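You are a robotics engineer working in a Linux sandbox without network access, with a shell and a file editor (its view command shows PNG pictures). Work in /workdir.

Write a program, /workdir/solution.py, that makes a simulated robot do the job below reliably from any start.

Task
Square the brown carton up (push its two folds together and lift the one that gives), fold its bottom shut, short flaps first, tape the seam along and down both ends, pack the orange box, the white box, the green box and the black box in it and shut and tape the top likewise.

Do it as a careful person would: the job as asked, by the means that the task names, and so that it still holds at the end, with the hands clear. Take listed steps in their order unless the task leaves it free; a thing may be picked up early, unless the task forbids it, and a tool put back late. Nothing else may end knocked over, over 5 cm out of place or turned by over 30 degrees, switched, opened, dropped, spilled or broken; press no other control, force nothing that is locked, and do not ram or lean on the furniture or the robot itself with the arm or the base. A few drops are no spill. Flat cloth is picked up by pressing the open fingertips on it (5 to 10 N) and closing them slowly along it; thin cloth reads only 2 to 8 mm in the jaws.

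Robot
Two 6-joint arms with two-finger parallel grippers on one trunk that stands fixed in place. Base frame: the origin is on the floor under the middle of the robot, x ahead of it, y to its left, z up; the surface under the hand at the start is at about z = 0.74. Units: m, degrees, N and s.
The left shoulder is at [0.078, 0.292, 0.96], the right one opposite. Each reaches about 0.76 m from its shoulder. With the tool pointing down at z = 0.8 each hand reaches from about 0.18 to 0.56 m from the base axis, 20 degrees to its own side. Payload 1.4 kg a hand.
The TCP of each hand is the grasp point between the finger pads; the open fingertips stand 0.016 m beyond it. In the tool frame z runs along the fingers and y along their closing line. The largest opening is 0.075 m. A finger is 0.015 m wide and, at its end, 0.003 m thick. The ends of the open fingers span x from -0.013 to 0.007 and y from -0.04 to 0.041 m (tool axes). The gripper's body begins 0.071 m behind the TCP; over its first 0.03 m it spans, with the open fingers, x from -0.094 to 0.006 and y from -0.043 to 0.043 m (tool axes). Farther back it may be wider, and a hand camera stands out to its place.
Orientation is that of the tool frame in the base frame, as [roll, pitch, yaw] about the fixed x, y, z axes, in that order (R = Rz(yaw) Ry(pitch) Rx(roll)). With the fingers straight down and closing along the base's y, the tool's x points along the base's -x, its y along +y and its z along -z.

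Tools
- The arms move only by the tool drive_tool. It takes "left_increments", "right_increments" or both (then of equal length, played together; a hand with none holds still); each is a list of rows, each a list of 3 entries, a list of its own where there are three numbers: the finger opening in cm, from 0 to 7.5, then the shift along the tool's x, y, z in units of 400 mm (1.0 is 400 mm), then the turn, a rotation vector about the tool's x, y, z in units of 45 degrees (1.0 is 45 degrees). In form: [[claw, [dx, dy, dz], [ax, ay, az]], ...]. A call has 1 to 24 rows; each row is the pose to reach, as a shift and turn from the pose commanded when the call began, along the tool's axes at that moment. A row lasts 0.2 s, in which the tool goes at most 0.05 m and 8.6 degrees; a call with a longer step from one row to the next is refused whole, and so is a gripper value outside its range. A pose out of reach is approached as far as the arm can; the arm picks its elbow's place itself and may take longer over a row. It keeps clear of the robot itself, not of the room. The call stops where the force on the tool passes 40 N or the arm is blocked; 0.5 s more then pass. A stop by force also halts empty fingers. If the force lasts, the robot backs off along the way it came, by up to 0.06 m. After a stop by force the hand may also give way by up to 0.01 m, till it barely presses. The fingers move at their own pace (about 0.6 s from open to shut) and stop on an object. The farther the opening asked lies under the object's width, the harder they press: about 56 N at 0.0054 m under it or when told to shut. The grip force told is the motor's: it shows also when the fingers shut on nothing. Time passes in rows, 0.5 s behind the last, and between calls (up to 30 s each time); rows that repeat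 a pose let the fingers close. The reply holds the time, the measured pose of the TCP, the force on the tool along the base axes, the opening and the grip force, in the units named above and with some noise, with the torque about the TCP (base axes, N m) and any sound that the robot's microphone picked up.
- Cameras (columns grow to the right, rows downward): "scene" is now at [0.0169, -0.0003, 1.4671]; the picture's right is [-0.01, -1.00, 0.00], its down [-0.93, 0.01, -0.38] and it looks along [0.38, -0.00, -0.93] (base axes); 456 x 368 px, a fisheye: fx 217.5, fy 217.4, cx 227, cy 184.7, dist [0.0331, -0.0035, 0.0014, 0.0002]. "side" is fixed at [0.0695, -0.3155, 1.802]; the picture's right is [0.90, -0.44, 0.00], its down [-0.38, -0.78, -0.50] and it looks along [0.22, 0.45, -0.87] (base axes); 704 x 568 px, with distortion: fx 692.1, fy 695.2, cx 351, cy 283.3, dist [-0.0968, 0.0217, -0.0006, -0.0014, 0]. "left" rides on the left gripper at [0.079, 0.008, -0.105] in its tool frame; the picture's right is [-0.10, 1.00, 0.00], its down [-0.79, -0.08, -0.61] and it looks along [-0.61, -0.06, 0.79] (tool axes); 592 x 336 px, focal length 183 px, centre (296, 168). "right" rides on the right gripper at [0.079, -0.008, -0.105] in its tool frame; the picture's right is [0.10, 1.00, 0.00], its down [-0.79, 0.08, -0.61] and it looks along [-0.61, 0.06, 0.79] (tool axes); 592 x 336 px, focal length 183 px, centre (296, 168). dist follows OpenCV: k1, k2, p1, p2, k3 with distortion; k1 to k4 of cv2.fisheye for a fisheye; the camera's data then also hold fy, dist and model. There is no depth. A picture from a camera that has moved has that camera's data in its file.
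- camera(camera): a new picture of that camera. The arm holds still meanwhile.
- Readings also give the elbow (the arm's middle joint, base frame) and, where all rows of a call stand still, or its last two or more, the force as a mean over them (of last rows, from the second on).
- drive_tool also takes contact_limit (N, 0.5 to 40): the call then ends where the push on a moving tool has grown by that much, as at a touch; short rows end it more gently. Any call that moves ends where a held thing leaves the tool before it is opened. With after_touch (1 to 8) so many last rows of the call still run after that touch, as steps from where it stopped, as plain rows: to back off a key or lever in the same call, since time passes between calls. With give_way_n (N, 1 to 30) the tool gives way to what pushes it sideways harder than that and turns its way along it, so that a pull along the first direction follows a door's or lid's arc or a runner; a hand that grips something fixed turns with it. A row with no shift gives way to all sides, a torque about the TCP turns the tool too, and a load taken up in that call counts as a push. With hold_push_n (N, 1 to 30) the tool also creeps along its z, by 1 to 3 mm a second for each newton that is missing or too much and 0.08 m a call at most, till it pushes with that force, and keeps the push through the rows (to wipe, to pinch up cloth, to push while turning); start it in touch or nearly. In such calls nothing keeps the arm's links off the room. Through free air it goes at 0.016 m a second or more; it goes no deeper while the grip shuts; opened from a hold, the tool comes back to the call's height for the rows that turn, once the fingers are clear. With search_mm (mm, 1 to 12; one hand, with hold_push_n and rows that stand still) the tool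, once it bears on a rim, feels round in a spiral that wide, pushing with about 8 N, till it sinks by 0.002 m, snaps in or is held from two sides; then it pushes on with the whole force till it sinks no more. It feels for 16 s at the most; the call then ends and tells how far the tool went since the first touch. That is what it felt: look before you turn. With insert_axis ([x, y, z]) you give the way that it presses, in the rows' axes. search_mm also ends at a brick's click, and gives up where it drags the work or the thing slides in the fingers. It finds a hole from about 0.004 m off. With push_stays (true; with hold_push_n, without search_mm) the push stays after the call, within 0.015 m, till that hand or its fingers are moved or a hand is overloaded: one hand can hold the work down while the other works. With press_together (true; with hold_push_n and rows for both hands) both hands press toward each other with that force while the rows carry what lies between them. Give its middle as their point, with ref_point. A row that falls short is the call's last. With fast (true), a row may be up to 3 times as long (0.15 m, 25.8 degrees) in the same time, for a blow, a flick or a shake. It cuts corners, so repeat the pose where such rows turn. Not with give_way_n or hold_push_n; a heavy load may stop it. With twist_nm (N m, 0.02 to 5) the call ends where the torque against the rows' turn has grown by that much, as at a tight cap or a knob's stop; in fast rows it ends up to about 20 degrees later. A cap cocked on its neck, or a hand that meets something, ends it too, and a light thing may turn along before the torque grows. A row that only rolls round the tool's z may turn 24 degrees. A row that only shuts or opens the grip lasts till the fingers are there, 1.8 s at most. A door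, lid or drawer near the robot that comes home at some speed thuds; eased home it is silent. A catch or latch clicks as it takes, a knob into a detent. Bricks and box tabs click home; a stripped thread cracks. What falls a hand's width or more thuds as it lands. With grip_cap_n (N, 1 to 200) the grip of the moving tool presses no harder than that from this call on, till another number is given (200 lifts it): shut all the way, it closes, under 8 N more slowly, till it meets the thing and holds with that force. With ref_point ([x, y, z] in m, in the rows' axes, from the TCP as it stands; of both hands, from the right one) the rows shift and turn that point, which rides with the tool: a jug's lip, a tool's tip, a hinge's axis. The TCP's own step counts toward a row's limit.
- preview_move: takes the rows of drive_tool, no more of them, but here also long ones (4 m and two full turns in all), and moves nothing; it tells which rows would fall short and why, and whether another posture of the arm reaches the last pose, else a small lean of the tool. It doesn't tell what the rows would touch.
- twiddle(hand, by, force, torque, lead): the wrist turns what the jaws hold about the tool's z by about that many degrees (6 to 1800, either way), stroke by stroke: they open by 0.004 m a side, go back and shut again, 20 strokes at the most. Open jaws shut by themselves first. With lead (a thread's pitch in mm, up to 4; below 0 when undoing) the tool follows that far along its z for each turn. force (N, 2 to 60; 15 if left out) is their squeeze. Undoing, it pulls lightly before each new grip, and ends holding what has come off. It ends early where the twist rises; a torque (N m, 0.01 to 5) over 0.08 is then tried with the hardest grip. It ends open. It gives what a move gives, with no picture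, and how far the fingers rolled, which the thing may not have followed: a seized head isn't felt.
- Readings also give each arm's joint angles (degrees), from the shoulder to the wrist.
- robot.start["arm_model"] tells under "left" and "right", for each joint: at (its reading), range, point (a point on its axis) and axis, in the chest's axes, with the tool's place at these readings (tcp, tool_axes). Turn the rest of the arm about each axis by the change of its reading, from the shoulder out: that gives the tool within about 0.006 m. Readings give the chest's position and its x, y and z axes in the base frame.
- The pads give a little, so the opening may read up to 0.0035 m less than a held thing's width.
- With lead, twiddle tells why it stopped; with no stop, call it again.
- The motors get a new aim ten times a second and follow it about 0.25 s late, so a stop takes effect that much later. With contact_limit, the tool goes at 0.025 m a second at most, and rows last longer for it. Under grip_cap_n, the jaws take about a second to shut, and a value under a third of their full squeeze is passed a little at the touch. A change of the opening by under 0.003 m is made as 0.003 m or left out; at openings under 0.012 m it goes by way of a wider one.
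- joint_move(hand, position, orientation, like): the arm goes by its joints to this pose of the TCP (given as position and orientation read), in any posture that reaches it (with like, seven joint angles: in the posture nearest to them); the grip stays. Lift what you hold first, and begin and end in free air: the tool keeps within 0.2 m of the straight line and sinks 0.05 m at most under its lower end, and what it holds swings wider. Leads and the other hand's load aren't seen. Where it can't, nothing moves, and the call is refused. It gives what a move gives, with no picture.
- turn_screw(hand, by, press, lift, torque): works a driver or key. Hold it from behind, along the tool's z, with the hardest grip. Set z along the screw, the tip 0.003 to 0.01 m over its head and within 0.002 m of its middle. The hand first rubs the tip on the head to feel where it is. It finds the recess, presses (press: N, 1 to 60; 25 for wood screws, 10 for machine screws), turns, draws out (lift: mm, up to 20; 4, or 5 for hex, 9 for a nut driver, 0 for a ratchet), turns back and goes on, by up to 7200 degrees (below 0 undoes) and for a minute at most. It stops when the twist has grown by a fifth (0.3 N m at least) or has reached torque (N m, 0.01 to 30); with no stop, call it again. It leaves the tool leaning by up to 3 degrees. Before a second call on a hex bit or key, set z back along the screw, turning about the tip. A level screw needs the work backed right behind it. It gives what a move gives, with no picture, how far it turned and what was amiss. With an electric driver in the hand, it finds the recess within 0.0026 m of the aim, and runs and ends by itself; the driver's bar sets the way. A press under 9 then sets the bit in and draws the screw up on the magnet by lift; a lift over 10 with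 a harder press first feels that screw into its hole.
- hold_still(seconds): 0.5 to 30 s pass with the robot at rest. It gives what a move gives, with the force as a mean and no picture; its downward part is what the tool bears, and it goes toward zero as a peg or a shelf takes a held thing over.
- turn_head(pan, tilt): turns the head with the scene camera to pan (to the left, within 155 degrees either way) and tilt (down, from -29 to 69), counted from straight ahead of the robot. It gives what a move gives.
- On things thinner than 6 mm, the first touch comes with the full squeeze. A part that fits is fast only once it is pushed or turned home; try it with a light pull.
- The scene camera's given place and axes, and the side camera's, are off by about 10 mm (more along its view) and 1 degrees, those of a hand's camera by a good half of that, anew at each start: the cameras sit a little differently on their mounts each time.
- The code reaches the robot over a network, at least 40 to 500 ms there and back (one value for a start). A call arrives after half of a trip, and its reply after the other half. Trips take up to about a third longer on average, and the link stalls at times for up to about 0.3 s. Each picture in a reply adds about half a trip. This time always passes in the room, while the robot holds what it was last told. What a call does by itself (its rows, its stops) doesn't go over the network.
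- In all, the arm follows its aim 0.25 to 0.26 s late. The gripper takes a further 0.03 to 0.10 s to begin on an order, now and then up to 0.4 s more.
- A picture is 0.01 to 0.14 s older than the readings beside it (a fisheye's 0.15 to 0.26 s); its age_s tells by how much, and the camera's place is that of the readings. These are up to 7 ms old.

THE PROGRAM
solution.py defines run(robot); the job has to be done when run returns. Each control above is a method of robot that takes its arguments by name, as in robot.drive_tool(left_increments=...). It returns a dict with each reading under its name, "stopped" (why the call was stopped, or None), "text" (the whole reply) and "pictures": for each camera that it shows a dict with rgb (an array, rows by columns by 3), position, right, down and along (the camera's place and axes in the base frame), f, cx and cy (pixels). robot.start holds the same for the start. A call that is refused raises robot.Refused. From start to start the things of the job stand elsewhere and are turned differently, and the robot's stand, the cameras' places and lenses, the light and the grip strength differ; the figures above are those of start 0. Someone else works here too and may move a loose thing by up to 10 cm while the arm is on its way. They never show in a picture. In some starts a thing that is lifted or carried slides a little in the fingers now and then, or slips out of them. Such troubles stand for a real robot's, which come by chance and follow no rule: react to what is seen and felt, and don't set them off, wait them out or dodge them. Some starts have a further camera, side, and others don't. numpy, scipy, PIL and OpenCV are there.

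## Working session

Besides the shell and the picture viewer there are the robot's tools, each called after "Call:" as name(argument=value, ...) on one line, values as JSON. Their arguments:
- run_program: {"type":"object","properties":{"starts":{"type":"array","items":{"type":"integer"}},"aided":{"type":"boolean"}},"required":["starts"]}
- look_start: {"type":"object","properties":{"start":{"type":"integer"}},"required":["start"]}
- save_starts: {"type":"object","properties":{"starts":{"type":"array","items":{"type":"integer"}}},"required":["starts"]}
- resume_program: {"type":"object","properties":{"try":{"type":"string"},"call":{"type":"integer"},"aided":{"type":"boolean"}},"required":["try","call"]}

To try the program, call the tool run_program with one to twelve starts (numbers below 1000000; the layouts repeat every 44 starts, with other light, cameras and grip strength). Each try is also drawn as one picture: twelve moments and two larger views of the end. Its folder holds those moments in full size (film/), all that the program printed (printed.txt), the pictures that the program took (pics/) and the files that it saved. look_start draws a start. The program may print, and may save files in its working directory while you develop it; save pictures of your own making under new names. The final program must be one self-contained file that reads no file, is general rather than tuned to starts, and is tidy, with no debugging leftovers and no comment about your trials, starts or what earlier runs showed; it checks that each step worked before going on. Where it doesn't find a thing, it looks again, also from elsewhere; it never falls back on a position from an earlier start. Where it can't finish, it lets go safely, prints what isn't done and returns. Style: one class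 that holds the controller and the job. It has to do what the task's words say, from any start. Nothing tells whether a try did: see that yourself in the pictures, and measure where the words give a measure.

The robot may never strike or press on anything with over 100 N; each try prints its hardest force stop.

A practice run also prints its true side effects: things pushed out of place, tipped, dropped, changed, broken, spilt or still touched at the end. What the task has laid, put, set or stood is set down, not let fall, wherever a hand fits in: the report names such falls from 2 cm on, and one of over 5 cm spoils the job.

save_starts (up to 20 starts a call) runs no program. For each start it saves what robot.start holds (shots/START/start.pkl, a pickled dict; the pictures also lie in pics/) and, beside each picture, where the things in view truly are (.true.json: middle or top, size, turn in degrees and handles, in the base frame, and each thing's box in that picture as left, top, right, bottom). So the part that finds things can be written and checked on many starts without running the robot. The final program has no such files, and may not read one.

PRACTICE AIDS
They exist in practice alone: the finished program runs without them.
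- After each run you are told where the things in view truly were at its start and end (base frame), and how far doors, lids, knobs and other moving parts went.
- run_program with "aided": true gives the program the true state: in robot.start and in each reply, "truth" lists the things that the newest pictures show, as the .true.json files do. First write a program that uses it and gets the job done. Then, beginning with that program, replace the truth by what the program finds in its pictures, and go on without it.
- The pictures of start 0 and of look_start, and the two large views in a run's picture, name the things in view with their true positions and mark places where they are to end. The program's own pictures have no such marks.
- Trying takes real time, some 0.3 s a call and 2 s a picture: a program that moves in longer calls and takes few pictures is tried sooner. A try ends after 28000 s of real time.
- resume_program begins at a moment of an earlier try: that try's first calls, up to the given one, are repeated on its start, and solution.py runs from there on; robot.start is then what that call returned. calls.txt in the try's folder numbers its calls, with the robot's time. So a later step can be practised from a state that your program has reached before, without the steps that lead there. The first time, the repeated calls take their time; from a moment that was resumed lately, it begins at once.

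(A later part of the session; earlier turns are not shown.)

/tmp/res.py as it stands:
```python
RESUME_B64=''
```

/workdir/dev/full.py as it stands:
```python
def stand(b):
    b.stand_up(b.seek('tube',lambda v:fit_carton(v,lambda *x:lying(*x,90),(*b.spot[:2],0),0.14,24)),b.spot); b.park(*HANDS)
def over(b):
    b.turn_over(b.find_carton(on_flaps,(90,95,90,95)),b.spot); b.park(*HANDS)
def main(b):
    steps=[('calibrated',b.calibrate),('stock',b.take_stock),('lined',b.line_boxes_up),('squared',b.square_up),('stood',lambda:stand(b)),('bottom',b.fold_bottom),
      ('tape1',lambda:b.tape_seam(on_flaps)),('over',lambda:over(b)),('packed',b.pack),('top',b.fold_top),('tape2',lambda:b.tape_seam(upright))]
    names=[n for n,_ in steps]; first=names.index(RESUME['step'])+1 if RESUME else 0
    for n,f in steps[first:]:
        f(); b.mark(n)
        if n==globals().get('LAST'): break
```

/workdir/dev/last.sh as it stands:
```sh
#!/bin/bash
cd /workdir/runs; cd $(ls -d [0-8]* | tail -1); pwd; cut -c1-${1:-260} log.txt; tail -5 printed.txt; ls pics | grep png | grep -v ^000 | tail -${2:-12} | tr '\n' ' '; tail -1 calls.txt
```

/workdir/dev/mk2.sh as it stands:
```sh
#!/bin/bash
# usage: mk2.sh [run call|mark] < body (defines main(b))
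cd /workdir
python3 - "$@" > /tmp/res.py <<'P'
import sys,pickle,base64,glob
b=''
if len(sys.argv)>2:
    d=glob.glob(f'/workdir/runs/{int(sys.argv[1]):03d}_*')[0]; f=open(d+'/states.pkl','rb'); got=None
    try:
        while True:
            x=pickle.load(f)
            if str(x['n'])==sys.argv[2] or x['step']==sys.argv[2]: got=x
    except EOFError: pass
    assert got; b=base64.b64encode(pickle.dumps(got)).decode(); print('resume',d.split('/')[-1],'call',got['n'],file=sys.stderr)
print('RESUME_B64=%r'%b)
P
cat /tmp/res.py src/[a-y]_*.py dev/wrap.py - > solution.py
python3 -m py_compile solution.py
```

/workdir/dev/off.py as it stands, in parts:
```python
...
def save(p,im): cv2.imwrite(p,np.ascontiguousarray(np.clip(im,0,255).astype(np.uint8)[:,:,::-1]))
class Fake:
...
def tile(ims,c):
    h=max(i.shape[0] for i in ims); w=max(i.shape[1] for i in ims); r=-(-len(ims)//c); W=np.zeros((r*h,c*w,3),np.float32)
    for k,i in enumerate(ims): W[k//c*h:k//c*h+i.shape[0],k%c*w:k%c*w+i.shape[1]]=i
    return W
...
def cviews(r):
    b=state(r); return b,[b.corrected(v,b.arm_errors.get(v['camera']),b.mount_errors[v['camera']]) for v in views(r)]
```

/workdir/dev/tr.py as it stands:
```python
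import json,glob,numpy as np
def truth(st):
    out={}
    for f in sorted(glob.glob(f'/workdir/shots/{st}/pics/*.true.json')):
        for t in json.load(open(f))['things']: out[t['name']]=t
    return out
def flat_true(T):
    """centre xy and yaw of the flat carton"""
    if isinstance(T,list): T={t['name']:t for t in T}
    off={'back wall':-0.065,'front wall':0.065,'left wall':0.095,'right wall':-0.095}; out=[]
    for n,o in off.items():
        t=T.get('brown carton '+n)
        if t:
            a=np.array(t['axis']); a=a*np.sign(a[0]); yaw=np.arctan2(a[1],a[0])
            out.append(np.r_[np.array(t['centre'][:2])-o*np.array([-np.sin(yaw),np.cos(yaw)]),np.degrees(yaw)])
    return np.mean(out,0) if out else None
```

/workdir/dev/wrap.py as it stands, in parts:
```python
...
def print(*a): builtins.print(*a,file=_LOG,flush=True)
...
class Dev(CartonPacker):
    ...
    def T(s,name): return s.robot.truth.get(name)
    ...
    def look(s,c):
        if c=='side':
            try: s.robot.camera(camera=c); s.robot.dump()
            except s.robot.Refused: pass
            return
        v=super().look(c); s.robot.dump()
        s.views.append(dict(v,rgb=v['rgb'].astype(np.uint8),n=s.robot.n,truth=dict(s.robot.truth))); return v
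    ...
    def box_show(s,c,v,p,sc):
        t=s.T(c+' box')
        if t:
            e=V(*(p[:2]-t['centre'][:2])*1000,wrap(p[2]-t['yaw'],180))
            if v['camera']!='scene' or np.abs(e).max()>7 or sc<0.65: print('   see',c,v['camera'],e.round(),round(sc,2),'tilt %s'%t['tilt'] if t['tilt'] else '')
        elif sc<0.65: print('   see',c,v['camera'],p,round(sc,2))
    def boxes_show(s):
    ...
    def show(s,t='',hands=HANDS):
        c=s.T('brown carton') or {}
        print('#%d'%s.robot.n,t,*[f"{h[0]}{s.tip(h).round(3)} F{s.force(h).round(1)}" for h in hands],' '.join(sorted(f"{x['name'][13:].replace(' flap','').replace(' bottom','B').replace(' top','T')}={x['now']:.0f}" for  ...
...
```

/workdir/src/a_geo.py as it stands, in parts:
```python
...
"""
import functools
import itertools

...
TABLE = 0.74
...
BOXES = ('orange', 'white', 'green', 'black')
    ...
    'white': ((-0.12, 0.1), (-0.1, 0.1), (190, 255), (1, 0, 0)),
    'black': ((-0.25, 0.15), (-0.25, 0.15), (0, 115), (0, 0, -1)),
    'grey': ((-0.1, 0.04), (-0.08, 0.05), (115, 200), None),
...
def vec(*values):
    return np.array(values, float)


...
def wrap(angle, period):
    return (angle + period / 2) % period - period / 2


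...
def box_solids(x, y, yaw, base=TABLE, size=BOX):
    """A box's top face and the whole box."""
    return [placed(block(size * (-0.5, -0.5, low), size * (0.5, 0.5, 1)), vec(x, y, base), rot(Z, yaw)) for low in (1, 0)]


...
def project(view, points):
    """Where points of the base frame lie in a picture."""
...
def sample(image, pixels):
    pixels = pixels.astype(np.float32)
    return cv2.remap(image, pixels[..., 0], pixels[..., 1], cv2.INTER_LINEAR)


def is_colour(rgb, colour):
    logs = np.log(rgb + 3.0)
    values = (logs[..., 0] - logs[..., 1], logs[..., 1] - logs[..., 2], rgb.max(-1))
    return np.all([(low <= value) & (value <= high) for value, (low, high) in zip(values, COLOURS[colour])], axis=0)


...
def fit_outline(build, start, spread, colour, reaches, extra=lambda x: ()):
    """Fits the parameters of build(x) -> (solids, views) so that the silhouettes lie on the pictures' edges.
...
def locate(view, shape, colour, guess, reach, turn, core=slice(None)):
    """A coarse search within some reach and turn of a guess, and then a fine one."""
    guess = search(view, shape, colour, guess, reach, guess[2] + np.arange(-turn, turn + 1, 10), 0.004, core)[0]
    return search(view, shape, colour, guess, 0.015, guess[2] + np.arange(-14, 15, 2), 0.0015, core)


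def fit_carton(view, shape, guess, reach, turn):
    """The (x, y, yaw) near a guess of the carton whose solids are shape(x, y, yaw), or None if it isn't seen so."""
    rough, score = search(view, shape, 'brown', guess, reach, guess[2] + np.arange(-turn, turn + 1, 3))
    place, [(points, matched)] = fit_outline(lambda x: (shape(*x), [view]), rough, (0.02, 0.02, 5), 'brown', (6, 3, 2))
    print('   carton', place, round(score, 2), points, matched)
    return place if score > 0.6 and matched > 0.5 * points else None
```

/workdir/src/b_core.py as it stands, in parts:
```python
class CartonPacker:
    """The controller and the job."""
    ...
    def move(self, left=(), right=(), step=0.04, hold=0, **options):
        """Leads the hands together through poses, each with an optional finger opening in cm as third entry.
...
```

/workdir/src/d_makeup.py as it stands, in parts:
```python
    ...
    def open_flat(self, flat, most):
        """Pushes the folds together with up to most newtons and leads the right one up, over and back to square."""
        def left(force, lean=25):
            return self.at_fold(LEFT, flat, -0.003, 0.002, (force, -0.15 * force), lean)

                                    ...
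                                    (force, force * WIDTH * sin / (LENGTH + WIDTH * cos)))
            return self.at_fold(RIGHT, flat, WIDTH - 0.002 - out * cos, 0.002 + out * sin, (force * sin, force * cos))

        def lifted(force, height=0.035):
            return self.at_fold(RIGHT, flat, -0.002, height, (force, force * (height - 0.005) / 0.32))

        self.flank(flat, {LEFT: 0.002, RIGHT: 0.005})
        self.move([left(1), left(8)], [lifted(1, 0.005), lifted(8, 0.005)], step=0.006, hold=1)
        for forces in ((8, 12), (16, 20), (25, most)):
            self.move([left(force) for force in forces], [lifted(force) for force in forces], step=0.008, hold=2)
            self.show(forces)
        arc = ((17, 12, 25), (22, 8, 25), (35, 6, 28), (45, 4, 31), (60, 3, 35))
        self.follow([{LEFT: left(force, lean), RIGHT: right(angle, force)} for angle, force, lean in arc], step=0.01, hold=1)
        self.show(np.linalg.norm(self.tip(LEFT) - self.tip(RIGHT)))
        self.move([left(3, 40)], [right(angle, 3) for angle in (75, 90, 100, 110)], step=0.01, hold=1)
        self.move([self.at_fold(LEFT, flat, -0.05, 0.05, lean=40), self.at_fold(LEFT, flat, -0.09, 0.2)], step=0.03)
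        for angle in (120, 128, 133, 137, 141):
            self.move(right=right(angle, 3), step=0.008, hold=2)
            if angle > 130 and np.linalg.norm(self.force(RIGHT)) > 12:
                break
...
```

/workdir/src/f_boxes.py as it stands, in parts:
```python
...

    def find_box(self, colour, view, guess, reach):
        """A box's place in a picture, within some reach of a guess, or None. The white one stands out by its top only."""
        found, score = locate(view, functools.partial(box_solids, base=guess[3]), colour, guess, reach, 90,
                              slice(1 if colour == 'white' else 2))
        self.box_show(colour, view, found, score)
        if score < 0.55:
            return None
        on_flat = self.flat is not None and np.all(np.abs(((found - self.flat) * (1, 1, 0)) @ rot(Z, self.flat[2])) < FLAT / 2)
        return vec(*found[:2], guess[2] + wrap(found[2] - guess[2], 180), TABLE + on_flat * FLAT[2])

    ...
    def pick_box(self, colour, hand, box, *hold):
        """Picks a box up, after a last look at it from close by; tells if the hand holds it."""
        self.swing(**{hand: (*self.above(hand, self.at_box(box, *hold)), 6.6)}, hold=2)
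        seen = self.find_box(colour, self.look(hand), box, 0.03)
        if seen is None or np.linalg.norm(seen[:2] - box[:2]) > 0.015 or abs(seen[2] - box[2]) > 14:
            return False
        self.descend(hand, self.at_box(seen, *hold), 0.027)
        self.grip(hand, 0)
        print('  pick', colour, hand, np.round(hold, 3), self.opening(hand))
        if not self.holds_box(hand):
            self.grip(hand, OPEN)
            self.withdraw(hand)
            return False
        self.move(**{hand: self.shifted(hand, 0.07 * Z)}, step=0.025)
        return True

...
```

Call:
run_program(starts=[26], aided=true)

```text
start 26: the program ran to its end; ended at 435 s after 197 calls; force stops 0; side effects: none; picture: runs/057_start26/film.png
truly, at the start (base frame, m): orange box middle [0.62, -0.148, 0.757], turned 109.0 degrees; brown carton inside top [0.333, 0.078, 0.808], turned -89.0 degrees; white box middle [0.574, 0.067, 0.757], turned -93.0 degrees; green box middle [0.615, 0.157, 0.757], turned -96.0 degrees; black box middle [0.54, 0.18, 0.757], turned -93.0 degrees; brown carton back bottom flap middle [0.295, -0.052, 0.75], turned to 0.0 degrees (shut 90.0, open 0.0); brown carton back wall middle [0.374, -0.051, 0.75], turned to 178.0 degrees (shut 90.0, open 0.0); brown carton front bottom flap middle [0.294, 0.078, 0.742], turned to 0.0 degrees (shut 90.0, open 0.0); brown carton left bottom flap middle [0.298, 0.108, 0.748], turned to 0.0 degrees (shut 90.0, open 0.0); red tape gun middle [0.409, 0.329, 0.769], turned 10.0 degrees; brown carton back top flap middle [0.453, -0.051, 0.75], turned to 0.0 degrees (shut 90.0, open 0.0); brown carton left wall middle [0.373, 0.109, 0.748], turned to 2.0 degrees (shut 90.0, open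 0.0); brown carton left top flap middle [0.447, 0.109, 0.748], turned to 0.0 degrees (shut 90.0, open 0.0); brown carton front top flap middle [0.452, 0.079, 0.742], turned to 0.0 degrees (shut 90.0, open 0.0); white guide roller middle [0.405, 0.485, 0.762], turned -90.0 degrees; roll hub middle [0.29, 0.505, 0.756], turned -90.0 degrees
truly, at the end (base frame, m): brown carton middle [0.373, 0.079, 0.742], turned -89.0 degrees; orange box middle [0.36, -0.464, 0.757], turned -180.0 degrees; brown carton inside top [0.333, 0.078, 0.808], turned -89.0 degrees; white box middle [0.362, -0.304, 0.757], turned -180.0 degrees; green box middle [0.615, 0.157, 0.757], turned -96.0 degrees; black box middle [0.54, 0.18, 0.757], turned -93.0 degrees; roll hub middle [0.29, 0.505, 0.756], turned -90.0 degrees; clamp disc middle [0.3, 0.645, 0.747], turned -90.0 degrees; white guide roller middle [0.405, 0.485, 0.762], turned -90.0 degrees; guard film roll middle [0.29, 0.785, 0.755], turned -90.0 degrees; black guide roller middle [0.47, 0.485, 0.762], turned -90.0 degrees; red tape gun middle [0.409, 0.329, 0.769], turned 10.0 degrees
truly, parts that move: brown carton back bottom flap turns from 90 (shut) to 0 (open) degrees: 0 at the start, 0 to 0 on the way, 0 at the end; brown carton back wall turns from 90 (shut) to 0 (open) degrees: 178 at the start, 178 to 178 on the way, 178 at the end; brown carton front bottom flap turns from 90 (shut) to 0 (open) degrees: 0 at the start, 0 to 0.1 on the way, 0.1 at the end; brown carton left bottom flap turns from 90 (shut) to 0 (open) degrees: 0 at the start, 0 to 0 on the way, 0 at the end; brown carton back top flap turns from 90 (shut) to 0 (open) degrees: 0 at the start, 0 to 0 on the way, 0 at the end; brown carton left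 wall turns from 90 (shut) to 0 (open) degrees: 2 at the start, 2 to 2 on the way, 2 at the end; brown carton left top flap turns from 90 (shut) to 0 (open) degrees: 0 at the start, 0 to 0 on the way, 0 at the end; brown carton front top flap turns from 90 (shut) to 0 (open) degrees: 0 at the start, 0 to 0.1 on the way, 0.1 at the end
```

```bash
cd /workdir && dev/last.sh 220 6
```

```text
/workdir/runs/057_start26
   carton [0.3734 0.0167 1.2092] 0.89 123 120
   carton [0.3734 0.0167 1.2212] 0.89 123 120
calib [2349 2240]
== MARK calibrated call 35 t=72
   carton [0.3733 0.0145 0.3247] 0.91 122 117
   gun [ 0.416  0.335 10.   ] 0.68 [0.409, 0.329, 0.769]
   see orange scene [ -3.  -2. -21.] 0.74 
   see green scene [ 5. -2.  8.] 0.84 
   see black scene [ 0. -2. 15.] 0.53 
   see black scene [ 0. -3. 15.] 0.51 
   see black scene [ 7.  4. 25.] 0.58 
== MARK stock call 43 t=72
   see orange scene [-1. -3. 13.] 0.73 
   see green scene [2. 0. 8.] 0.81 
   see black scene [ 3. -1. 21.] 0.59 
   see white right [ 3.  8. -1.] 0.76 
  pick white right [52.     0.    -0.01   0.022] 0.0462
   see orange scene [ -3.   1. -17.] 0.74 
   see green scene [ 2.  0. 12.] 0.83 
   see black scene [ 5.  1. 19.] 0.58 
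   see white right [-1. -2. -1.] 0.78 
  pick white right [0.    0.    0.    0.014] 0.0464
   see orange scene [-3.  3. 13.] 0.73 
   see green scene [ 2.  0. 12.] 0.83 
   see black scene [ 8.  3. 17.] 0.58 
   see orange right [ 9. -4. -1.] 0.91 
  pick orange right [48.     8.    -0.01   0.018] 0.0484
   see green scene [ 2.  0. 12.] 0.83 
   see black scene [ 3.  0. 19.] 0.59 
   see orange right [ 3. -0. -2.] 0.85 
  pick orange right [0.    0.    0.    0.014] 0.0464
   see green scene [ 2.  0. 12.] 0.83 
   see black scene [ 1. -1. 21.] 0.58 
   see black left [1. 3. 1.] 0.72 
   see green scene [ 2.  0. 12.] 0.83 
   see black scene [ 5.  1. 19.] 0.58 
   see black left [ 1.  1. -1.] 0.72 
   see green scene [ 2.  0. 12.] 0.83 
   see black scene [ 1. -1. 29.] 0.59 
   see black left [1. 2. 1.] 0.72 
   see green scene [ 2.  0. 12.] 0.83 
   see black scene [ 4.  1. 19.] 0.59 
   see black left [ 1.  2. -1.] 0.72 
   see green scene [ 2.  0. 12.] 0.83 
   see black scene [ 7.  2. 19.] 0.58 
   see black left [1. 1. 1.] 0.73 
   see green scene [ 2.  0. 12.] 0.83 
   see black scene [ 3.  1. 25.] 0.59 
   see black left [1. 2. 3.] 0.72 
   see green scene [ 2.  0. 12.] 0.83 
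   see black scene [ 3. -1. 29.] 0.59 
   see black left [2. 1. 1.] 0.71 
   see green scene [ 2.  0. 12.] 0.83 
   see black scene [ 6.  1. 21.] 0.59 
   see black left [1. 1. 1.] 0.71 
   see green scene [ 2.  0. 12.] 0.83 
   see black scene [ 3. -1. 29.] 0.58 
   see black left [1. 2. 1.] 0.71 
   see green scene [ 2.  0. 12.] 0.83 
   see black scene [ 6.  1. 21.] 0.6 
   see black left [1. 1. 1.] 0.7 
   see green scene [ 2.  0. 12.] 0.83 
   see black scene [ 3.  1. 29.] 0.59 
   see black left [1. 1. 3.] 0.72 
   see green scene [ 2.  0. 12.] 0.83 
   see black scene [ 6.  1. 29.] 0.57 
   see black left [0. 1. 3.] 0.72 
   see green scene [ 2.  0. 12.] 0.83 
   see black scene [-1. -3. 17.] 0.59 
   see black left [1. 3. 1.] 0.76 
   see green scene [ 2.  0. 12.] 0.83 
   see black scene [ 1. -1. 23.] 0.59 
   see black left [1. 2. 3.] 0.74 
   see black scene [ 3.  1. 19.] 0.58 
   see black left [2. 1. 1.] 0.72 
   see green scene [ 4. -2. 10.] 0.8 
   see black scene [ 5.  2. 29.] 0.57 
   see black left [1. 1. 1.] 0.71 
   see black scene [ 4.  1. 23.] 0.59 
   see black left [2. 1. 1.] 0.73 
   see green scene [2. 1. 8.] 0.81 
   see black scene [ 1. -1. 27.] 0.57 
   see black left [1. 1. 1.] 0.72 
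   see black scene [ 2.  1. 23.] 0.59 
   see black left [1. 2. 1.] 0.72 
   see black scene [ 4. -1. 33.] 0.58 
   see black left [2. 2. 1.] 0.73 
Traceback (most recent call last):
  File "solution.py", line 1492, in run
    try: main(b)
         ~~~~^^^
  File "solution.py", line 1505, in main
    f(); b.mark(n)
    ~^^
  File "solution.py", line 1369, in line_boxes_up
    raise Failure('the boxes could not be lined up')
<run_path>.Failure: the boxes could not be lined up

211_scene.png 213_left.png 215_scene.png 217_left.png 219_scene.png 221_left.png 197 434.8 s drive_tool
```

```bash
cd /workdir && cat > /tmp/a.py <<'E'
exec(open('/workdir/dev/off.py').read())
b,vs=cviews(57)
sc=[v for v in vs if v['camera']=='scene'][5]; lf=[v for v in vs if v['camera']=='left'][-1]
im=cv2.resize(sc['rgb'][90:210,130:330],None,fx=4,fy=4,interpolation=cv2.INTER_CUBIC)
save('v/a.png',tile([im,lf['rgb']],2))
E
python3 /tmp/a.py
```

```text
(no output)
```

View /workdir/v/a.png

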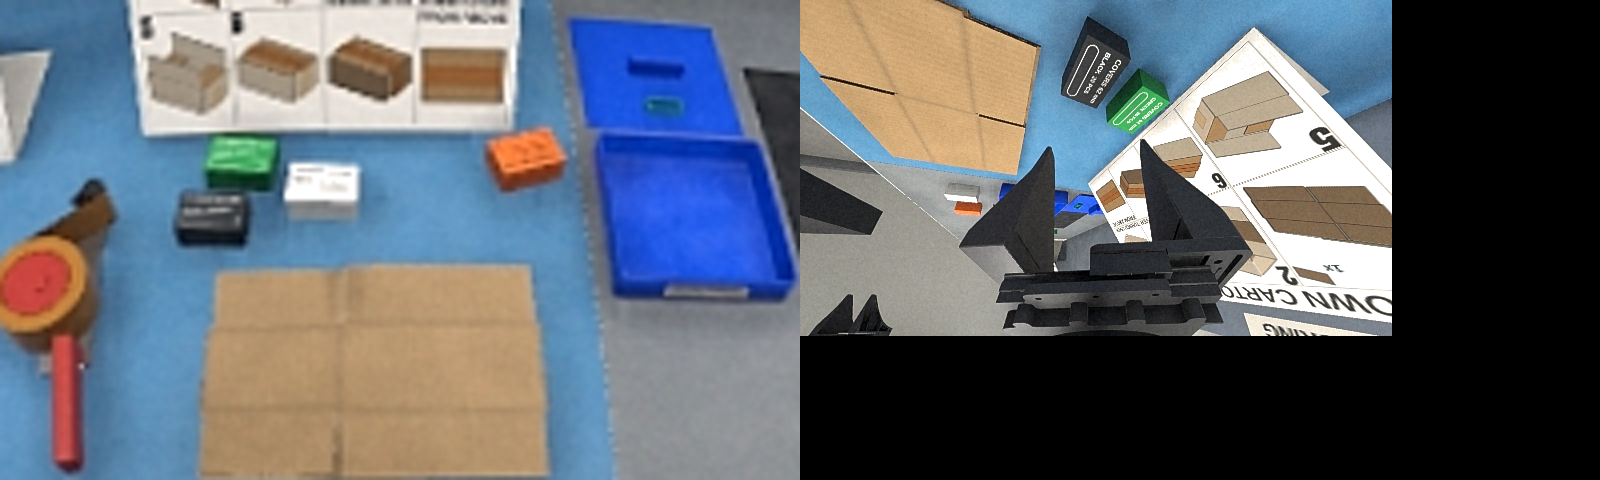

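```bash
cd /workdir && cat dev/tbox.py dev/tr.py
```

```text
exec(open('/workdir/dev/off.py').read())
import time
R={}
def rec(k,p,sc,t,tag):
    e=vec(*(p[:2]-t['centre'][:2])*1000,wrap(p[2]-t['yaw'],180)); R.setdefault(k,[]).append((*e,sc))
    if np.hypot(*e[:2])>lim or abs(e[2])>lim: print(tag,k,e.round(),round(sc,2))
lim=6
for r in ((53,8),(54,20),(54,26)):
    b,vs=cviews(r); T=truth(r[1])
    for n,v in enumerate(vs[:16]):
        for c in BOXES:
            t=T[c+' box']; sh=lambda *x:box_solids(*x,TABLE)
            if v['camera']=='scene': rec(('scene',c),*locate(v,sh,c,(0.5,-0.05,0),0.32,90,slice(1)),t,(r,n))
            else:
                px=project(v,sh(*t['centre'][:2],t['yaw'])[1])[None]
                if sample(v['clear'],px).all() and np.linalg.norm(v['position']-t['centre'])<0.36: rec(('hand',c),*locate(v,sh,c,vec(*t['centre'][:2],t['yaw'])+(0.007,-0.006,5),0.03,20,slice(1)),t,(r,n))
lim=25
for st in range(44):
    b=CartonPacker(Fake(st)); T=truth(st); v=b.look('scene')
    for c in BOXES:
        t=T[c+' box']; sh=lambda *x:box_solids(*x,TABLE); px=project(v,sh(*t['centre'][:2],t['yaw'])[1])[None]
        if sample(v['clear'],px).all():
            t0=time.time(); rec(('start',c),*locate(v,sh,c,(0.5,-0.05,0),0.32,90,slice(1)),t,st)
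print(time.time()-t0)
for k,e in sorted(R.items()): e=np.array(e); print(k,len(e),'mean',e.mean(0).round(2),'sd',e.std(0).round(2),'min score',e[:,3].min().round(2))
import json,glob,numpy as np
def truth(st):
    out={}
    for f in sorted(glob.glob(f'/workdir/shots/{st}/pics/*.true.json')):
        for t in json.load(open(f))['things']: out[t['name']]=t
    return out
def flat_true(T):
    """centre xy and yaw of the flat carton"""
    if isinstance(T,list): T={t['name']:t for t in T}
    off={'back wall':-0.065,'front wall':0.065,'left wall':0.095,'right wall':-0.095}; out=[]
    for n,o in off.items():
        t=T.get('brown carton '+n)
        if t:
            a=np.array(t['axis']); a=a*np.sign(a[0]); yaw=np.arctan2(a[1],a[0])
            out.append(np.r_[np.array(t['centre'][:2])-o*np.array([-np.sin(yaw),np.cos(yaw)]),np.degrees(yaw)])
    return np.mean(out,0) if out else None
```

```bash
cd /workdir && cat > dev/tbox.py <<'E'
exec(open('/workdir/dev/off.py').read())
import time
R={}
def rec(k,p,sc,t,tag):
    e=vec(*(p[:2]-t['centre'][:2])*1000,wrap(p[2]-t['yaw'],180)); R.setdefault(k,[]).append((*e,sc))
    if abs(e[2])>12 and k[0]!='rough': print(tag,k,e.round(),round(sc,2))
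def both(v,c,t,tag,guess,reach,kind):
    sh=lambda *x:box_solids(*x,TABLE); core=slice(1 if c=='white' else 2)
    p,sc=locate(v,sh,c,guess,reach,90,core)
    rec(('rough',kind,c),p,sc,t,tag)
    q,cn=fit_outline(lambda x:(sh(*x)[core],[v]),p,(0.01,0.01,20),c,(3,2,2,1.5))
    rec(('fine',kind,c),q,cn[0,1]/max(cn[0,0],1),t,tag)
for st in range(44):
    b=CartonPacker(Fake(st)); T=truth(st); v=b.look('scene')
    for c in BOXES:
        t=T[c+' box']; px=project(v,box_solids(*t['centre'][:2],t['yaw'])[1])[None]
        if sample(v['clear'],px).all(): both(v,c,t,st,(0.5,-0.05,0),0.32,'start')
for k,e in sorted(R.items()): e=np.array(e); print(k,len(e),'mean',e.mean(0).round(2),'sd',e.std(0).round(2),'min score',e[:,3].min().round(2))
E
python3 dev/tbox.py | tail -40
```

```text
8 ('fine', 'start', 'black') [ 23.  12. -14.] 0.67
22 ('fine', 'start', 'white') [ 46. -91.  21.] 0.88
26 ('fine', 'start', 'black') [ 160. -172.  -37.] 0.21
35 ('fine', 'start', 'black') [ 168. -638.   63.] 0.5
40 ('fine', 'start', 'black') [ 312. -232.  -86.] 0.56
('fine', 'start', 'black') 12 mean [ 52.46 -84.88  -4.39   0.8 ] sd [ 99.71 183.62  32.84   0.25] min score 0.21
('fine', 'start', 'green') 30 mean [-4.39  4.1  -0.45  0.99] sd [11.86 11.05  2.53  0.02] min score 0.88
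('fine', 'start', 'orange') 26 mean [-3.29  1.93  0.9   0.95] sd [13.79  9.72  2.78  0.14] min score 0.35
('fine', 'start', 'white') 33 mean [-2.15  0.24  0.72  0.97] sd [15.57 19.34  3.8   0.08] min score 0.6
('rough', 'start', 'black') 12 mean [ 53.04 -86.17   1.     0.48] sd [ 99.74 183.07  35.65   0.04] min score 0.42
('rough', 'start', 'green') 30 mean [-3.23  4.3  -0.87  0.79] sd [11.32 11.2   6.42  0.03] min score 0.7
('rough', 'start', 'orange') 26 mean [-5.65  1.75  4.19  0.68] sd [13.88 10.16 11.68  0.1 ] min score 0.33
('rough', 'start', 'white') 33 mean [-2.03  0.12  0.79  0.86] sd [15.67 18.97  4.93  0.06] min score 0.59
```

```bash
cd /workdir && cat > /tmp/a.py <<'E'
exec(open('/workdir/dev/off.py').read())
ims=[]
def add(v,t):
    px=project(v,vec(*t['centre'])).round().astype(int); c=v['rgb'][px[1]-20:px[1]+20,px[0]-20:px[0]+20]
    m=is_colour(c,'black')
    up=lambda a:cv2.resize(a,None,fx=4,fy=4,interpolation=cv2.INTER_NEAREST)
    ims.append(np.vstack([up(c),up(np.dstack([m*255.]*3).astype(np.float32))]))
    print(np.percentile(c[15:25,14:26].reshape(-1,3),[10,50,90],axis=0).round().tolist())
for st in range(44):
    b=CartonPacker(Fake(st)); T=truth(st); v=b.look('scene'); t=T['black box']
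    px=project(v,box_solids(*t['centre'][:2],t['yaw'])[1])[None]
    if sample(v['clear'],px).all() and len(ims)<7: add(v,t)
for r in ((57,26),(56,20),(56,3)):
    b,vs=cviews(r); v=[v for v in vs if v['camera']=='scene'][-1]; add(v,v['truth'].get('black box') or truth(r[1])['black box'])
save('v/a.png',tile(ims,10))
E
python3 /tmp/a.py
```

```text
[[63.0, 70.0, 75.0], [88.0, 104.0, 107.0], [118.0, 141.0, 171.0]]
[[68.0, 71.0, 74.0], [87.0, 93.0, 96.0], [123.0, 128.0, 133.0]]
[[20.0, 30.0, 38.0], [63.0, 75.0, 79.0], [93.0, 109.0, 118.0]]
[[25.0, 32.0, 36.0], [74.0, 85.0, 86.0], [105.0, 117.0, 131.0]]
[[45.0, 50.0, 55.0], [90.0, 95.0, 98.0], [121.0, 122.0, 125.0]]
[[12.0, 22.0, 22.0], [69.0, 76.0, 77.0], [111.0, 121.0, 122.0]]
[[35.0, 40.0, 44.0], [85.0, 90.0, 94.0], [121.0, 127.0, 127.0]]
[[22.0, 28.0, 34.0], [84.0, 86.0, 89.0], [114.0, 117.0, 119.0]]
[[36.0, 39.0, 41.0], [94.0, 94.0, 96.0], [137.0, 137.0, 138.0]]
[[19.0, 27.0, 33.0], [68.0, 74.0, 77.0], [113.0, 117.0, 119.0]]
```

View /workdir/v/a.png

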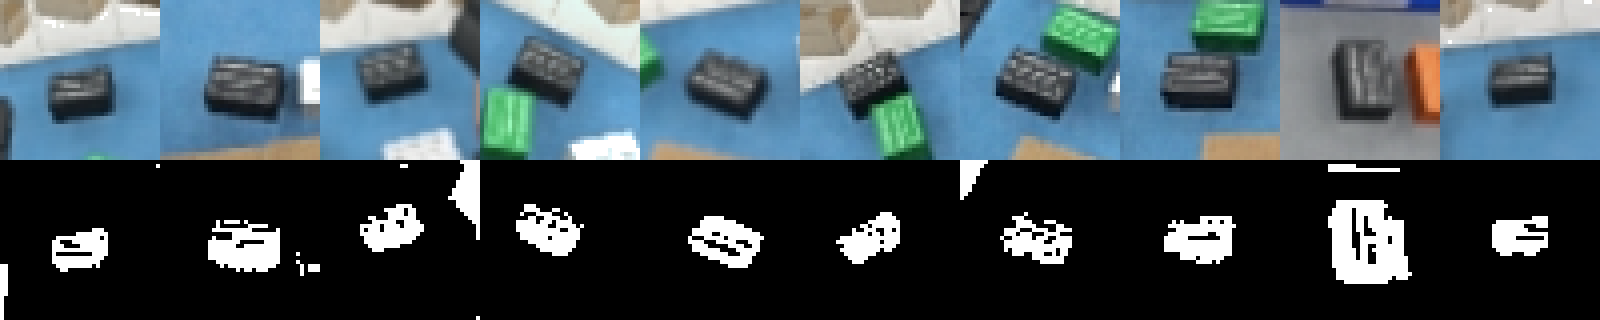

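```bash
cd /workdir && python3 - <<'E'
import re
p='src/a_geo.py'; s=open(p).read()
s=s.replace("""    logs = np.log(rgb + 3.0)
""","""    logs = np.log(rgb + (40.0 if colour == 'black' else 3.0))
""")
s=s.replace("'black': ((-0.25, 0.15), (-0.25, 0.15), (0, 115), (0, 0, -1)),","'black': ((-0.2, 0.1), (-0.2, 0.1), (0, 100), (0, 0, -1)),")
s=s.replace('''def fit_carton(''','''def fit_box(view, colour, guess, reach):
    """The (x, y, yaw) of a box within some reach of a guess, and a score. The white one stands out by its top only."""
    shape, core = functools.partial(box_solids, base=guess[3]), slice(1 if colour == 'white' else 2)
    blank = cv2.MORPH_CLOSE if colour == 'white' else cv2.MORPH_OPEN
    view = dict(view, rgb=cv2.morphologyEx(view['rgb'], blank, np.ones((3, 3))))
    rough, score = locate(view, shape, colour, guess, reach, 90, core)
    return fit_outline(lambda x: (shape(*x)[core], [view]), rough, (0.01, 0.01, 20), colour, (3, 2, 2, 1.5))[0], score


def fit_carton(''')
open(p,'w').write(s)
E
cat > dev/tbox.py <<'E'
exec(open('/workdir/dev/off.py').read())
import time
R={}
def rec(k,p,sc,t,tag):
    e=vec(*(p[:2]-t['centre'][:2])*1000,wrap(p[2]-t['yaw'],180))
    if abs(e[2])>10 or np.hypot(*e[:2])>(45 if k[0]=='start' else 10): print(tag,k,e.round(),round(sc,2))
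    else: R.setdefault(k,[]).append((*e,sc))
for st in range(44):
    b=CartonPacker(Fake(st)); T=truth(st); v=b.look('scene')
    for c in BOXES:
        t=T[c+' box']; px=project(v,box_solids(*t['centre'][:2],t['yaw'])[1])[None]
        if sample(v['clear'],px).all(): rec(('start',c),*fit_box(v,c,(0.5,-0.05,0,TABLE),0.32),t,st)
for r in ((57,26),(56,20),(56,3)):
    b,vs=cviews(r)
    for v in vs[:45]:
        for c in BOXES:
            t=v['truth'].get(c+' box')
            if not t or t['centre'][2]>0.77: continue
            px=project(v,box_solids(*t['centre'][:2],t['yaw'])[1])[None]; base=t['centre'][2]-0.017
            if not sample(v['clear'],px).all(): continue
            if v['camera']=='scene': rec(('scene',c),*fit_box(v,c,(*t['centre'][:2],0,base),0.14),t,(r,v['n']))
            elif np.linalg.norm(v['position']-t['centre'])<0.33: rec(('hand',c),*fit_box(v,c,(*t['centre'][:2],0,base),0.04),t,(r,v['n']))
for k,e in sorted(R.items()): e=np.array(e); print(k,len(e),'mean',e.mean(0).round(2),'sd',e.std(0).round(2),'min score',e[:,3].min().round(2))
E
python3 dev/tbox.py | tail -40
```

```text
19 ('start', 'white') [ 69. 184. -88.] 0.7
22 ('start', 'white') [ 45. -90.  20.] 0.59
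29 ('start', 'black') [-12.   4.  13.] 0.53
35 ('start', 'black') [ 168. -638.   63.] 0.43
('hand', 'black') 11 mean [1.81 2.35 0.07 0.85] sd [1.66 1.93 0.62 0.07] min score 0.69
('hand', 'green') 5 mean [2.78 2.38 0.05 0.92] sd [1.32 2.8  0.31 0.04] min score 0.85
('hand', 'orange') 2 mean [ 1.64 -1.53 -0.5   0.9 ] sd [0.22 1.07 0.15 0.02] min score 0.87
('hand', 'white') 2 mean [ 1.35 -2.6  -0.3   0.89] sd [1.57 1.32 0.59 0.01] min score 0.88
('scene', 'black') 39 mean [ 0.84 -0.68  3.79  0.67] sd [1.61 0.92 2.24 0.03] min score 0.61
('scene', 'green') 39 mean [ 1.73 -0.3   1.33  0.83] sd [3.66 1.31 2.05 0.04] min score 0.77
('scene', 'orange') 39 mean [-0.35 -0.98  0.68  0.76] sd [3.1  0.88 3.6  0.07] min score 0.67
('scene', 'white') 39 mean [-0.21 -0.14  0.26  0.89] sd [2.5  0.76 1.85 0.03] min score 0.83
('start', 'black') 10 mean [-2.75  1.19  3.01  0.57] sd [9.8  8.41 2.72 0.07] min score 0.41
('start', 'green') 30 mean [-4.15  4.1  -0.44  0.78] sd [12.07 11.04  2.39  0.04] min score 0.69
('start', 'orange') 26 mean [-2.92  1.82  0.83  0.68] sd [13.64  9.91  3.02  0.07] min score 0.42
('start', 'white') 31 mean [-3.76  2.8  -0.01  0.86] sd [13.4  10.96  1.28  0.05] min score 0.75
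```

```bash
cd /workdir && python3 - <<'E'
p='src/f_boxes.py'; s=open(p).read()
old=s[s.index("    def find_box(self"):s.index("        on_flat = self.flat is not None")]
new='''    def find_box(self, colour, view, guess, reach):
        """A box's place in a picture, within some reach of a guess, or None."""
        found, score = fit_box(view, colour, guess, reach)
        self.box_show(colour, view, found, score)
        if score < (0.62 if colour == 'white' else 0.48):
            return None
'''
s=s.replace(old,new)
s=s.replace('''        if seen is None or np.linalg.norm(seen[:2] - box[:2]) > 0.015 or abs(seen[2] - box[2]) > 14:
            return False
''','''        if seen is None or np.linalg.norm(seen[:2] - box[:2]) > 0.015 or abs(seen[2] - box[2]) > 18:
            return False
''')
open(p,'w').write(s)
p='dev/wrap.py'; s=open(p).read()
s=s.replace("if v['camera']!='scene' or np.abs(e).max()>7 or sc<0.65:","if np.abs(e).max()>7 or sc<0.55:").replace("elif sc<0.65:","elif sc<0.55:")
open(p,'w').write(s)
E
dev/mk2.sh 57 stock < dev/full.py
```

```text
resume 057_start26 call 43
```

Call:
resume_program(try="057_start26", call=43, aided=true)

```text
start 26: the program ran to its end; ended at 386 s after 172 calls; force stops 0; side effects: ct carton is still touched; ct carton right is still touched; ct carton back is still touched; picture: runs/058_start26/film.png
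truly, at the start (base frame, m): orange box middle [0.62, -0.148, 0.757], turned 109.0 degrees; brown carton inside top [0.333, 0.078, 0.808], turned -89.0 degrees; white box middle [0.574, 0.067, 0.757], turned -93.0 degrees; green box middle [0.615, 0.157, 0.757], turned -96.0 degrees; black box middle [0.54, 0.18, 0.757], turned -93.0 degrees; brown carton back bottom flap middle [0.295, -0.052, 0.75], turned to 0.0 degrees (shut 90.0, open 0.0); brown carton back wall middle [0.374, -0.051, 0.75], turned to 178.0 degrees (shut 90.0, open 0.0); brown carton front bottom flap middle [0.294, 0.078, 0.742], turned to 0.0 degrees (shut 90.0, open 0.0); brown carton left bottom flap middle [0.298, 0.108, 0.748], turned to 0.0 degrees (shut 90.0, open 0.0); red tape gun middle [0.409, 0.329, 0.769], turned 10.0 degrees; brown carton back top flap middle [0.453, -0.051, 0.75], turned to 0.0 degrees (shut 90.0, open 0.0); brown carton left wall middle [0.373, 0.109, 0.748], turned to 2.0 degrees (shut 90.0, open 0.0); brown carton left top flap middle [0.447, 0.109, 0.748], turned to 0.0 degrees (shut 90.0, open 0.0); brown carton front top flap middle [0.452, 0.079, 0.742], turned to 0.0 degrees (shut 90.0, open 0.0); white guide roller middle [0.405, 0.485, 0.762], turned -90.0 degrees; roll hub middle [0.29, 0.505, 0.756], turned -90.0 degrees
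truly, at the end (base frame, m): brown carton middle [0.375, 0.017, 0.744], turned -90.0 degrees; orange box middle [0.36, -0.382, 0.757], turned 180.0 degrees; brown carton inside top [0.335, 0.018, 0.81], turned -90.0 degrees; white box middle [0.361, -0.304, 0.757], turned 180.0 degrees; green box middle [0.356, -0.544, 0.757], turned 0.0 degrees; black box middle [0.358, -0.463, 0.757], turned 0.0 degrees; brown carton left wall middle [0.375, 0.05, 0.763], turned to 14.6 degrees (shut 90.0, open 0.0); brown carton right wall middle [0.375, -0.141, 0.763], turned to 14.6 degrees (shut 90.0, open 0.0); brown carton left bottom flap middle [0.3, 0.05, 0.763], turned to 0.0 degrees (shut 90.0, open 0.0); brown carton back wall middle [0.375, -0.108, 0.783], turned to 165.4 degrees (shut 90.0, open 0.0); brown carton right bottom flap middle [0.3, -0.141, 0.763], turned to 0.0 degrees (shut 90.0, open 0.0); brown carton left top flap middle [0.45, 0.05, 0.763], turned to 0.0 degrees (shut 90.0, open 0.0); brown carton back bottom flap middle [0.296, -0.108, 0.783], turned to 0.0 degrees (shut 90.0, open 0.0); brown carton front bottom flap middle [0.296, 0.017, 0.744], turned to 0.1 degrees (shut 90.0, open 0.0); brown carton front top flap middle [0.454, 0.017, 0.744], turned to 0.1 degrees (shut 90.0, open 0.0); brown carton back top flap middle [0.454, -0.108, 0.783], turned to 0.0 degrees (shut 90.0, open 0.0)
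truly, parts that move: brown carton back bottom flap turns from 90 (shut) to 0 (open) degrees: 0 at the start, 0 to 0 on the way, 0 at the end; brown carton back wall turns from 90 (shut) to 0 (open) degrees: 178 at the start, 163.7 to 178 on the way, 165.4 at the end; brown carton front bottom flap turns from 90 (shut) to 0 (open) degrees: 0 at the start, 0 to 0.1 on the way, 0.1 at the end; brown carton left bottom flap turns from 90 (shut) to 0 (open) degrees: 0 at the start, 0 to 0 on the way, 0 at the end; brown carton back top flap turns from 90 (shut) to 0 (open) degrees: 0 at the start, 0 to 0 on the way, 0 at the end; brown carton left wall turns from 90 (shut) to 0 (open) degrees: 2 at the start, 2 to 16.3 on the way, 14.6 at the end; brown carton left top flap turns from 90 (shut) to 0 (open) degrees: 0 at the start, 0 to 0 on the way, 0 at the end; brown carton front top flap turns from 90 (shut) to 0 (open) degrees: 0 at the start, 0 to 0.1 on the way, 0.1 at the end
```

```bash
cd /workdir && dev/last.sh 220 6
```

```text
/workdir/runs/058_start26
  pick white right [52.     0.    -0.01   0.022] 0.0462
  pick white right [0.    0.    0.    0.014] 0.0464
  pick black left [0.    0.    0.    0.014] 0.0464
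  pick black right [0.    0.    0.    0.014] 0.0464
  pick orange right [48.     8.    -0.01   0.018] 0.0479
  pick orange right [0.    0.    0.    0.014] 0.0464
  pick green left [44.     8.    -0.009  0.014] 0.0471
  pick green right [0.    0.    0.    0.014] 0.0464
== MARK lined call 188 t=335
   carton [0.3724 0.0144 0.2688] 0.91 116 115
   carton [ 0.372  -0.0474 -0.092 ] 0.92 118 116
#213 (8, 12) l[0.372 0.11  0.743] F[-1.9 12.9  1.7] r[ 0.372 -0.204  0.777] F[ -0.2 -11.1   0. ]  [0.375, 0.018, 0.75] -90.0 5
#214 (16, 20) l[0.372 0.108 0.743] F[-3.5 23.3  4.7] r[ 0.372 -0.198  0.78 ] F[  1.  -20.7   2.3]  [0.375, 0.017, 0.742] -90.0 0
#215 STOPPED stopped in row 6 (right hand): the arm was blocked; the commanded pose is now the measured one
Traceback (most recent call last):
  File "solution.py", line 1500, in run
    try: main(b)
         ~~~~^^^
  File "solution.py", line 1513, in main
    f(); b.mark(n)
    ~^^
  File "solution.py", line 835, in square_up
    self.open_flat(flat, 30)
    ~~~~~~~~~~~~~~^^^^^^^^^^
  File "solution.py", line 810, in open_flat
    self.move([left(force) for force in forces], [lifted(force) for force in forces], step=0.008, hold=2)
    ~~~~~~~~~^^^^^^^^^^^^^^^^^^^^^^^^^^^^^^^^^^^^^^^^^^^^^^^^^^^^^^^^^^^^^^^^^^^^^^^^^^^^^^^^^^^^^^^^^^^^
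  File "solution.py", line 523, in move
    self.play({hand: rows[hand] + rows[hand][-1:] * hold for hand in rows}, **options)
    ~~~~~~~~~^^^^^^^^^^^^^^^^^^^^^^^^^^^^^^^^^^^^^^^^^^^^^^^^^^^^^^^^^^^^^^^^^^^^^^^^^
  File "solution.py", line 1469, in play
    try: super().play(rows,**kw)
         ~~~~~~~~~~~~^^^^^^^^^^^
  File "solution.py", line 576, in play
    raise Stopped(trouble)
<run_path>.Stopped: stopped in row 6 (right hand): the arm was blocked; the commanded pose is now the measured one

185_scene.png 187_left.png 203_scene.png 205_right.png 221_scene.png 236_scene.png 215 385.4 s drive_tool
```

```bash
cd /workdir && python3 - <<'E'
p='src/d_makeup.py'; s=open(p).read()
s=s.replace('''        for forces in ((8, 12), (16, 20), (25, most)):
            self.move([left(force) for force in forces], [lifted(force) for force in forces], step=0.008, hold=2)
            self.show(forces)
''','''        with contextlib.suppress(Stopped):
            for forces in ((8, 12), (16, 20), (23, most)):
                self.move([left(force) for force in forces], [lifted(force) for force in forces], step=0.008, hold=2)
        self.show(forces)
''')
s=s.replace("self.open_flat(flat, 30)","self.open_flat(flat, 26)")
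open(p,'w').write(s)
p='src/a_geo.py'; s=open(p).read()
s=s.replace("import functools\n","import contextlib\nimport functools\n")
open(p,'w').write(s)
E
dev/mk2.sh 58 lined < dev/full.py
```

```text
resume 058_start26 call 188
```

Call:
resume_program(try="058_start26", call=188, aided=true)

```text
start 26: the program ran to its end; ended at 908 s after 303 calls; force stops 1, the hardest at 43 N; side effects: ct carton left top is still touched; picture: runs/059_start26/film.png
truly, at the start (base frame, m): orange box middle [0.62, -0.148, 0.757], turned 109.0 degrees; brown carton inside top [0.333, 0.078, 0.808], turned -89.0 degrees; white box middle [0.574, 0.067, 0.757], turned -93.0 degrees; green box middle [0.615, 0.157, 0.757], turned -96.0 degrees; black box middle [0.54, 0.18, 0.757], turned -93.0 degrees; brown carton back bottom flap middle [0.295, -0.052, 0.75], turned to 0.0 degrees (shut 90.0, open 0.0); brown carton back wall middle [0.374, -0.051, 0.75], turned to 178.0 degrees (shut 90.0, open 0.0); brown carton front bottom flap middle [0.294, 0.078, 0.742], turned to 0.0 degrees (shut 90.0, open 0.0); brown carton left bottom flap middle [0.298, 0.108, 0.748], turned to 0.0 degrees (shut 90.0, open 0.0); red tape gun middle [0.409, 0.329, 0.769], turned 10.0 degrees; brown carton back top flap middle [0.453, -0.051, 0.75], turned to 0.0 degrees (shut 90.0, open 0.0); brown carton left wall middle [0.373, 0.109, 0.748], turned to 2.0 degrees (shut 90.0, open 0.0); brown carton left top flap middle [0.447, 0.109, 0.748], turned to 0.0 degrees (shut 90.0, open 0.0); brown carton front top flap middle [0.452, 0.079, 0.742], turned to 0.0 degrees (shut 90.0, open 0.0); white guide roller middle [0.405, 0.485, 0.762], turned -90.0 degrees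; roll hub middle [0.29, 0.505, 0.756], turned -90.0 degrees
truly, at the end (base frame, m): brown carton middle [0.367, -0.063, 0.787], turned 154.0 degrees; orange box middle [0.336, 0.014, 0.764], turned -115.0 degrees; brown carton inside top [0.396, -0.004, 0.748], turned 154.0 degrees; white box middle [0.387, -0.014, 0.761], turned -117.0 degrees; green box middle [0.337, 0.013, 0.798], turned 65.0 degrees; black box middle [0.358, -0.463, 0.757], turned 0.0 degrees; brown carton left top flap middle [0.49, -0.05, 0.861], turned to -11.8 degrees (shut 90.0, open 0.0); brown carton left wall middle [0.484, -0.047, 0.787], turned to 90.2 degrees (shut 90.0, open 0.0); brown carton front top flap middle [0.367, -0.064, 0.866], turned to -0.3 degrees (shut 90.0, open 0.0); brown carton left bottom flap middle [0.454, -0.032, 0.749], turned to 95.8 degrees (shut 90.0, open 0.0); brown carton front bottom flap middle [0.382, -0.034, 0.742], turned to 90.4 degrees (shut 90.0, open 0.0); brown carton back top flap middle [0.427, 0.056, 0.866], turned to 0.8 degrees (shut 90.0, open 0.0); brown carton back wall middle [0.427, 0.056, 0.787], turned to 89.8 degrees (shut 90.0, open 0.0); brown carton back bottom flap middle [0.412, 0.026, 0.742], turned to 90.3 degrees (shut 90.0, open 0.0); brown carton right bottom flap middle [0.34, 0.025, 0.746], turned to 90.0 degrees (shut 90.0, open 0.0); brown carton right top flap middle [0.31, 0.039, 0.862], turned to 0.1 degrees (shut 90.0, open 0.0)
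truly, parts that move: brown carton back bottom flap turns from 90 (shut) to 0 (open) degrees: 0 at the start, -21.6 to 91 on the way, 90.3 at the end; brown carton back wall turns from 90 (shut) to 0 (open) degrees: 178 at the start, 45 to 178 on the way, 89.8 at the end; brown carton front bottom flap turns from 90 (shut) to 0 (open) degrees: 0 at the start, -1.3 to 90.9 on the way, 90.4 at the end; brown carton left bottom flap turns from 90 (shut) to 0 (open) degrees: 0 at the start, 0 to 167.9 on the way, 95.8 at the end; brown carton back top flap turns from 90 (shut) to 0 (open) degrees: 0 at the start, -0.3 to 7.6 on the way, 0.8 at the end; brown carton left wall turns from 90 (shut) to 0 (open) degrees: 2 at the start, 2 to 135.1 on the way, 90.2 at the end; brown carton left top flap turns from 90 (shut) to 0 (open) degrees: 0 at the start, -12.1 to 3.7 on the way, -11.8 at the end; brown carton front top flap turns from 90 (shut) to 0 (open) degrees: 0 at the start, -0.4 to 5.4 on the way, -0.3 at the end
```

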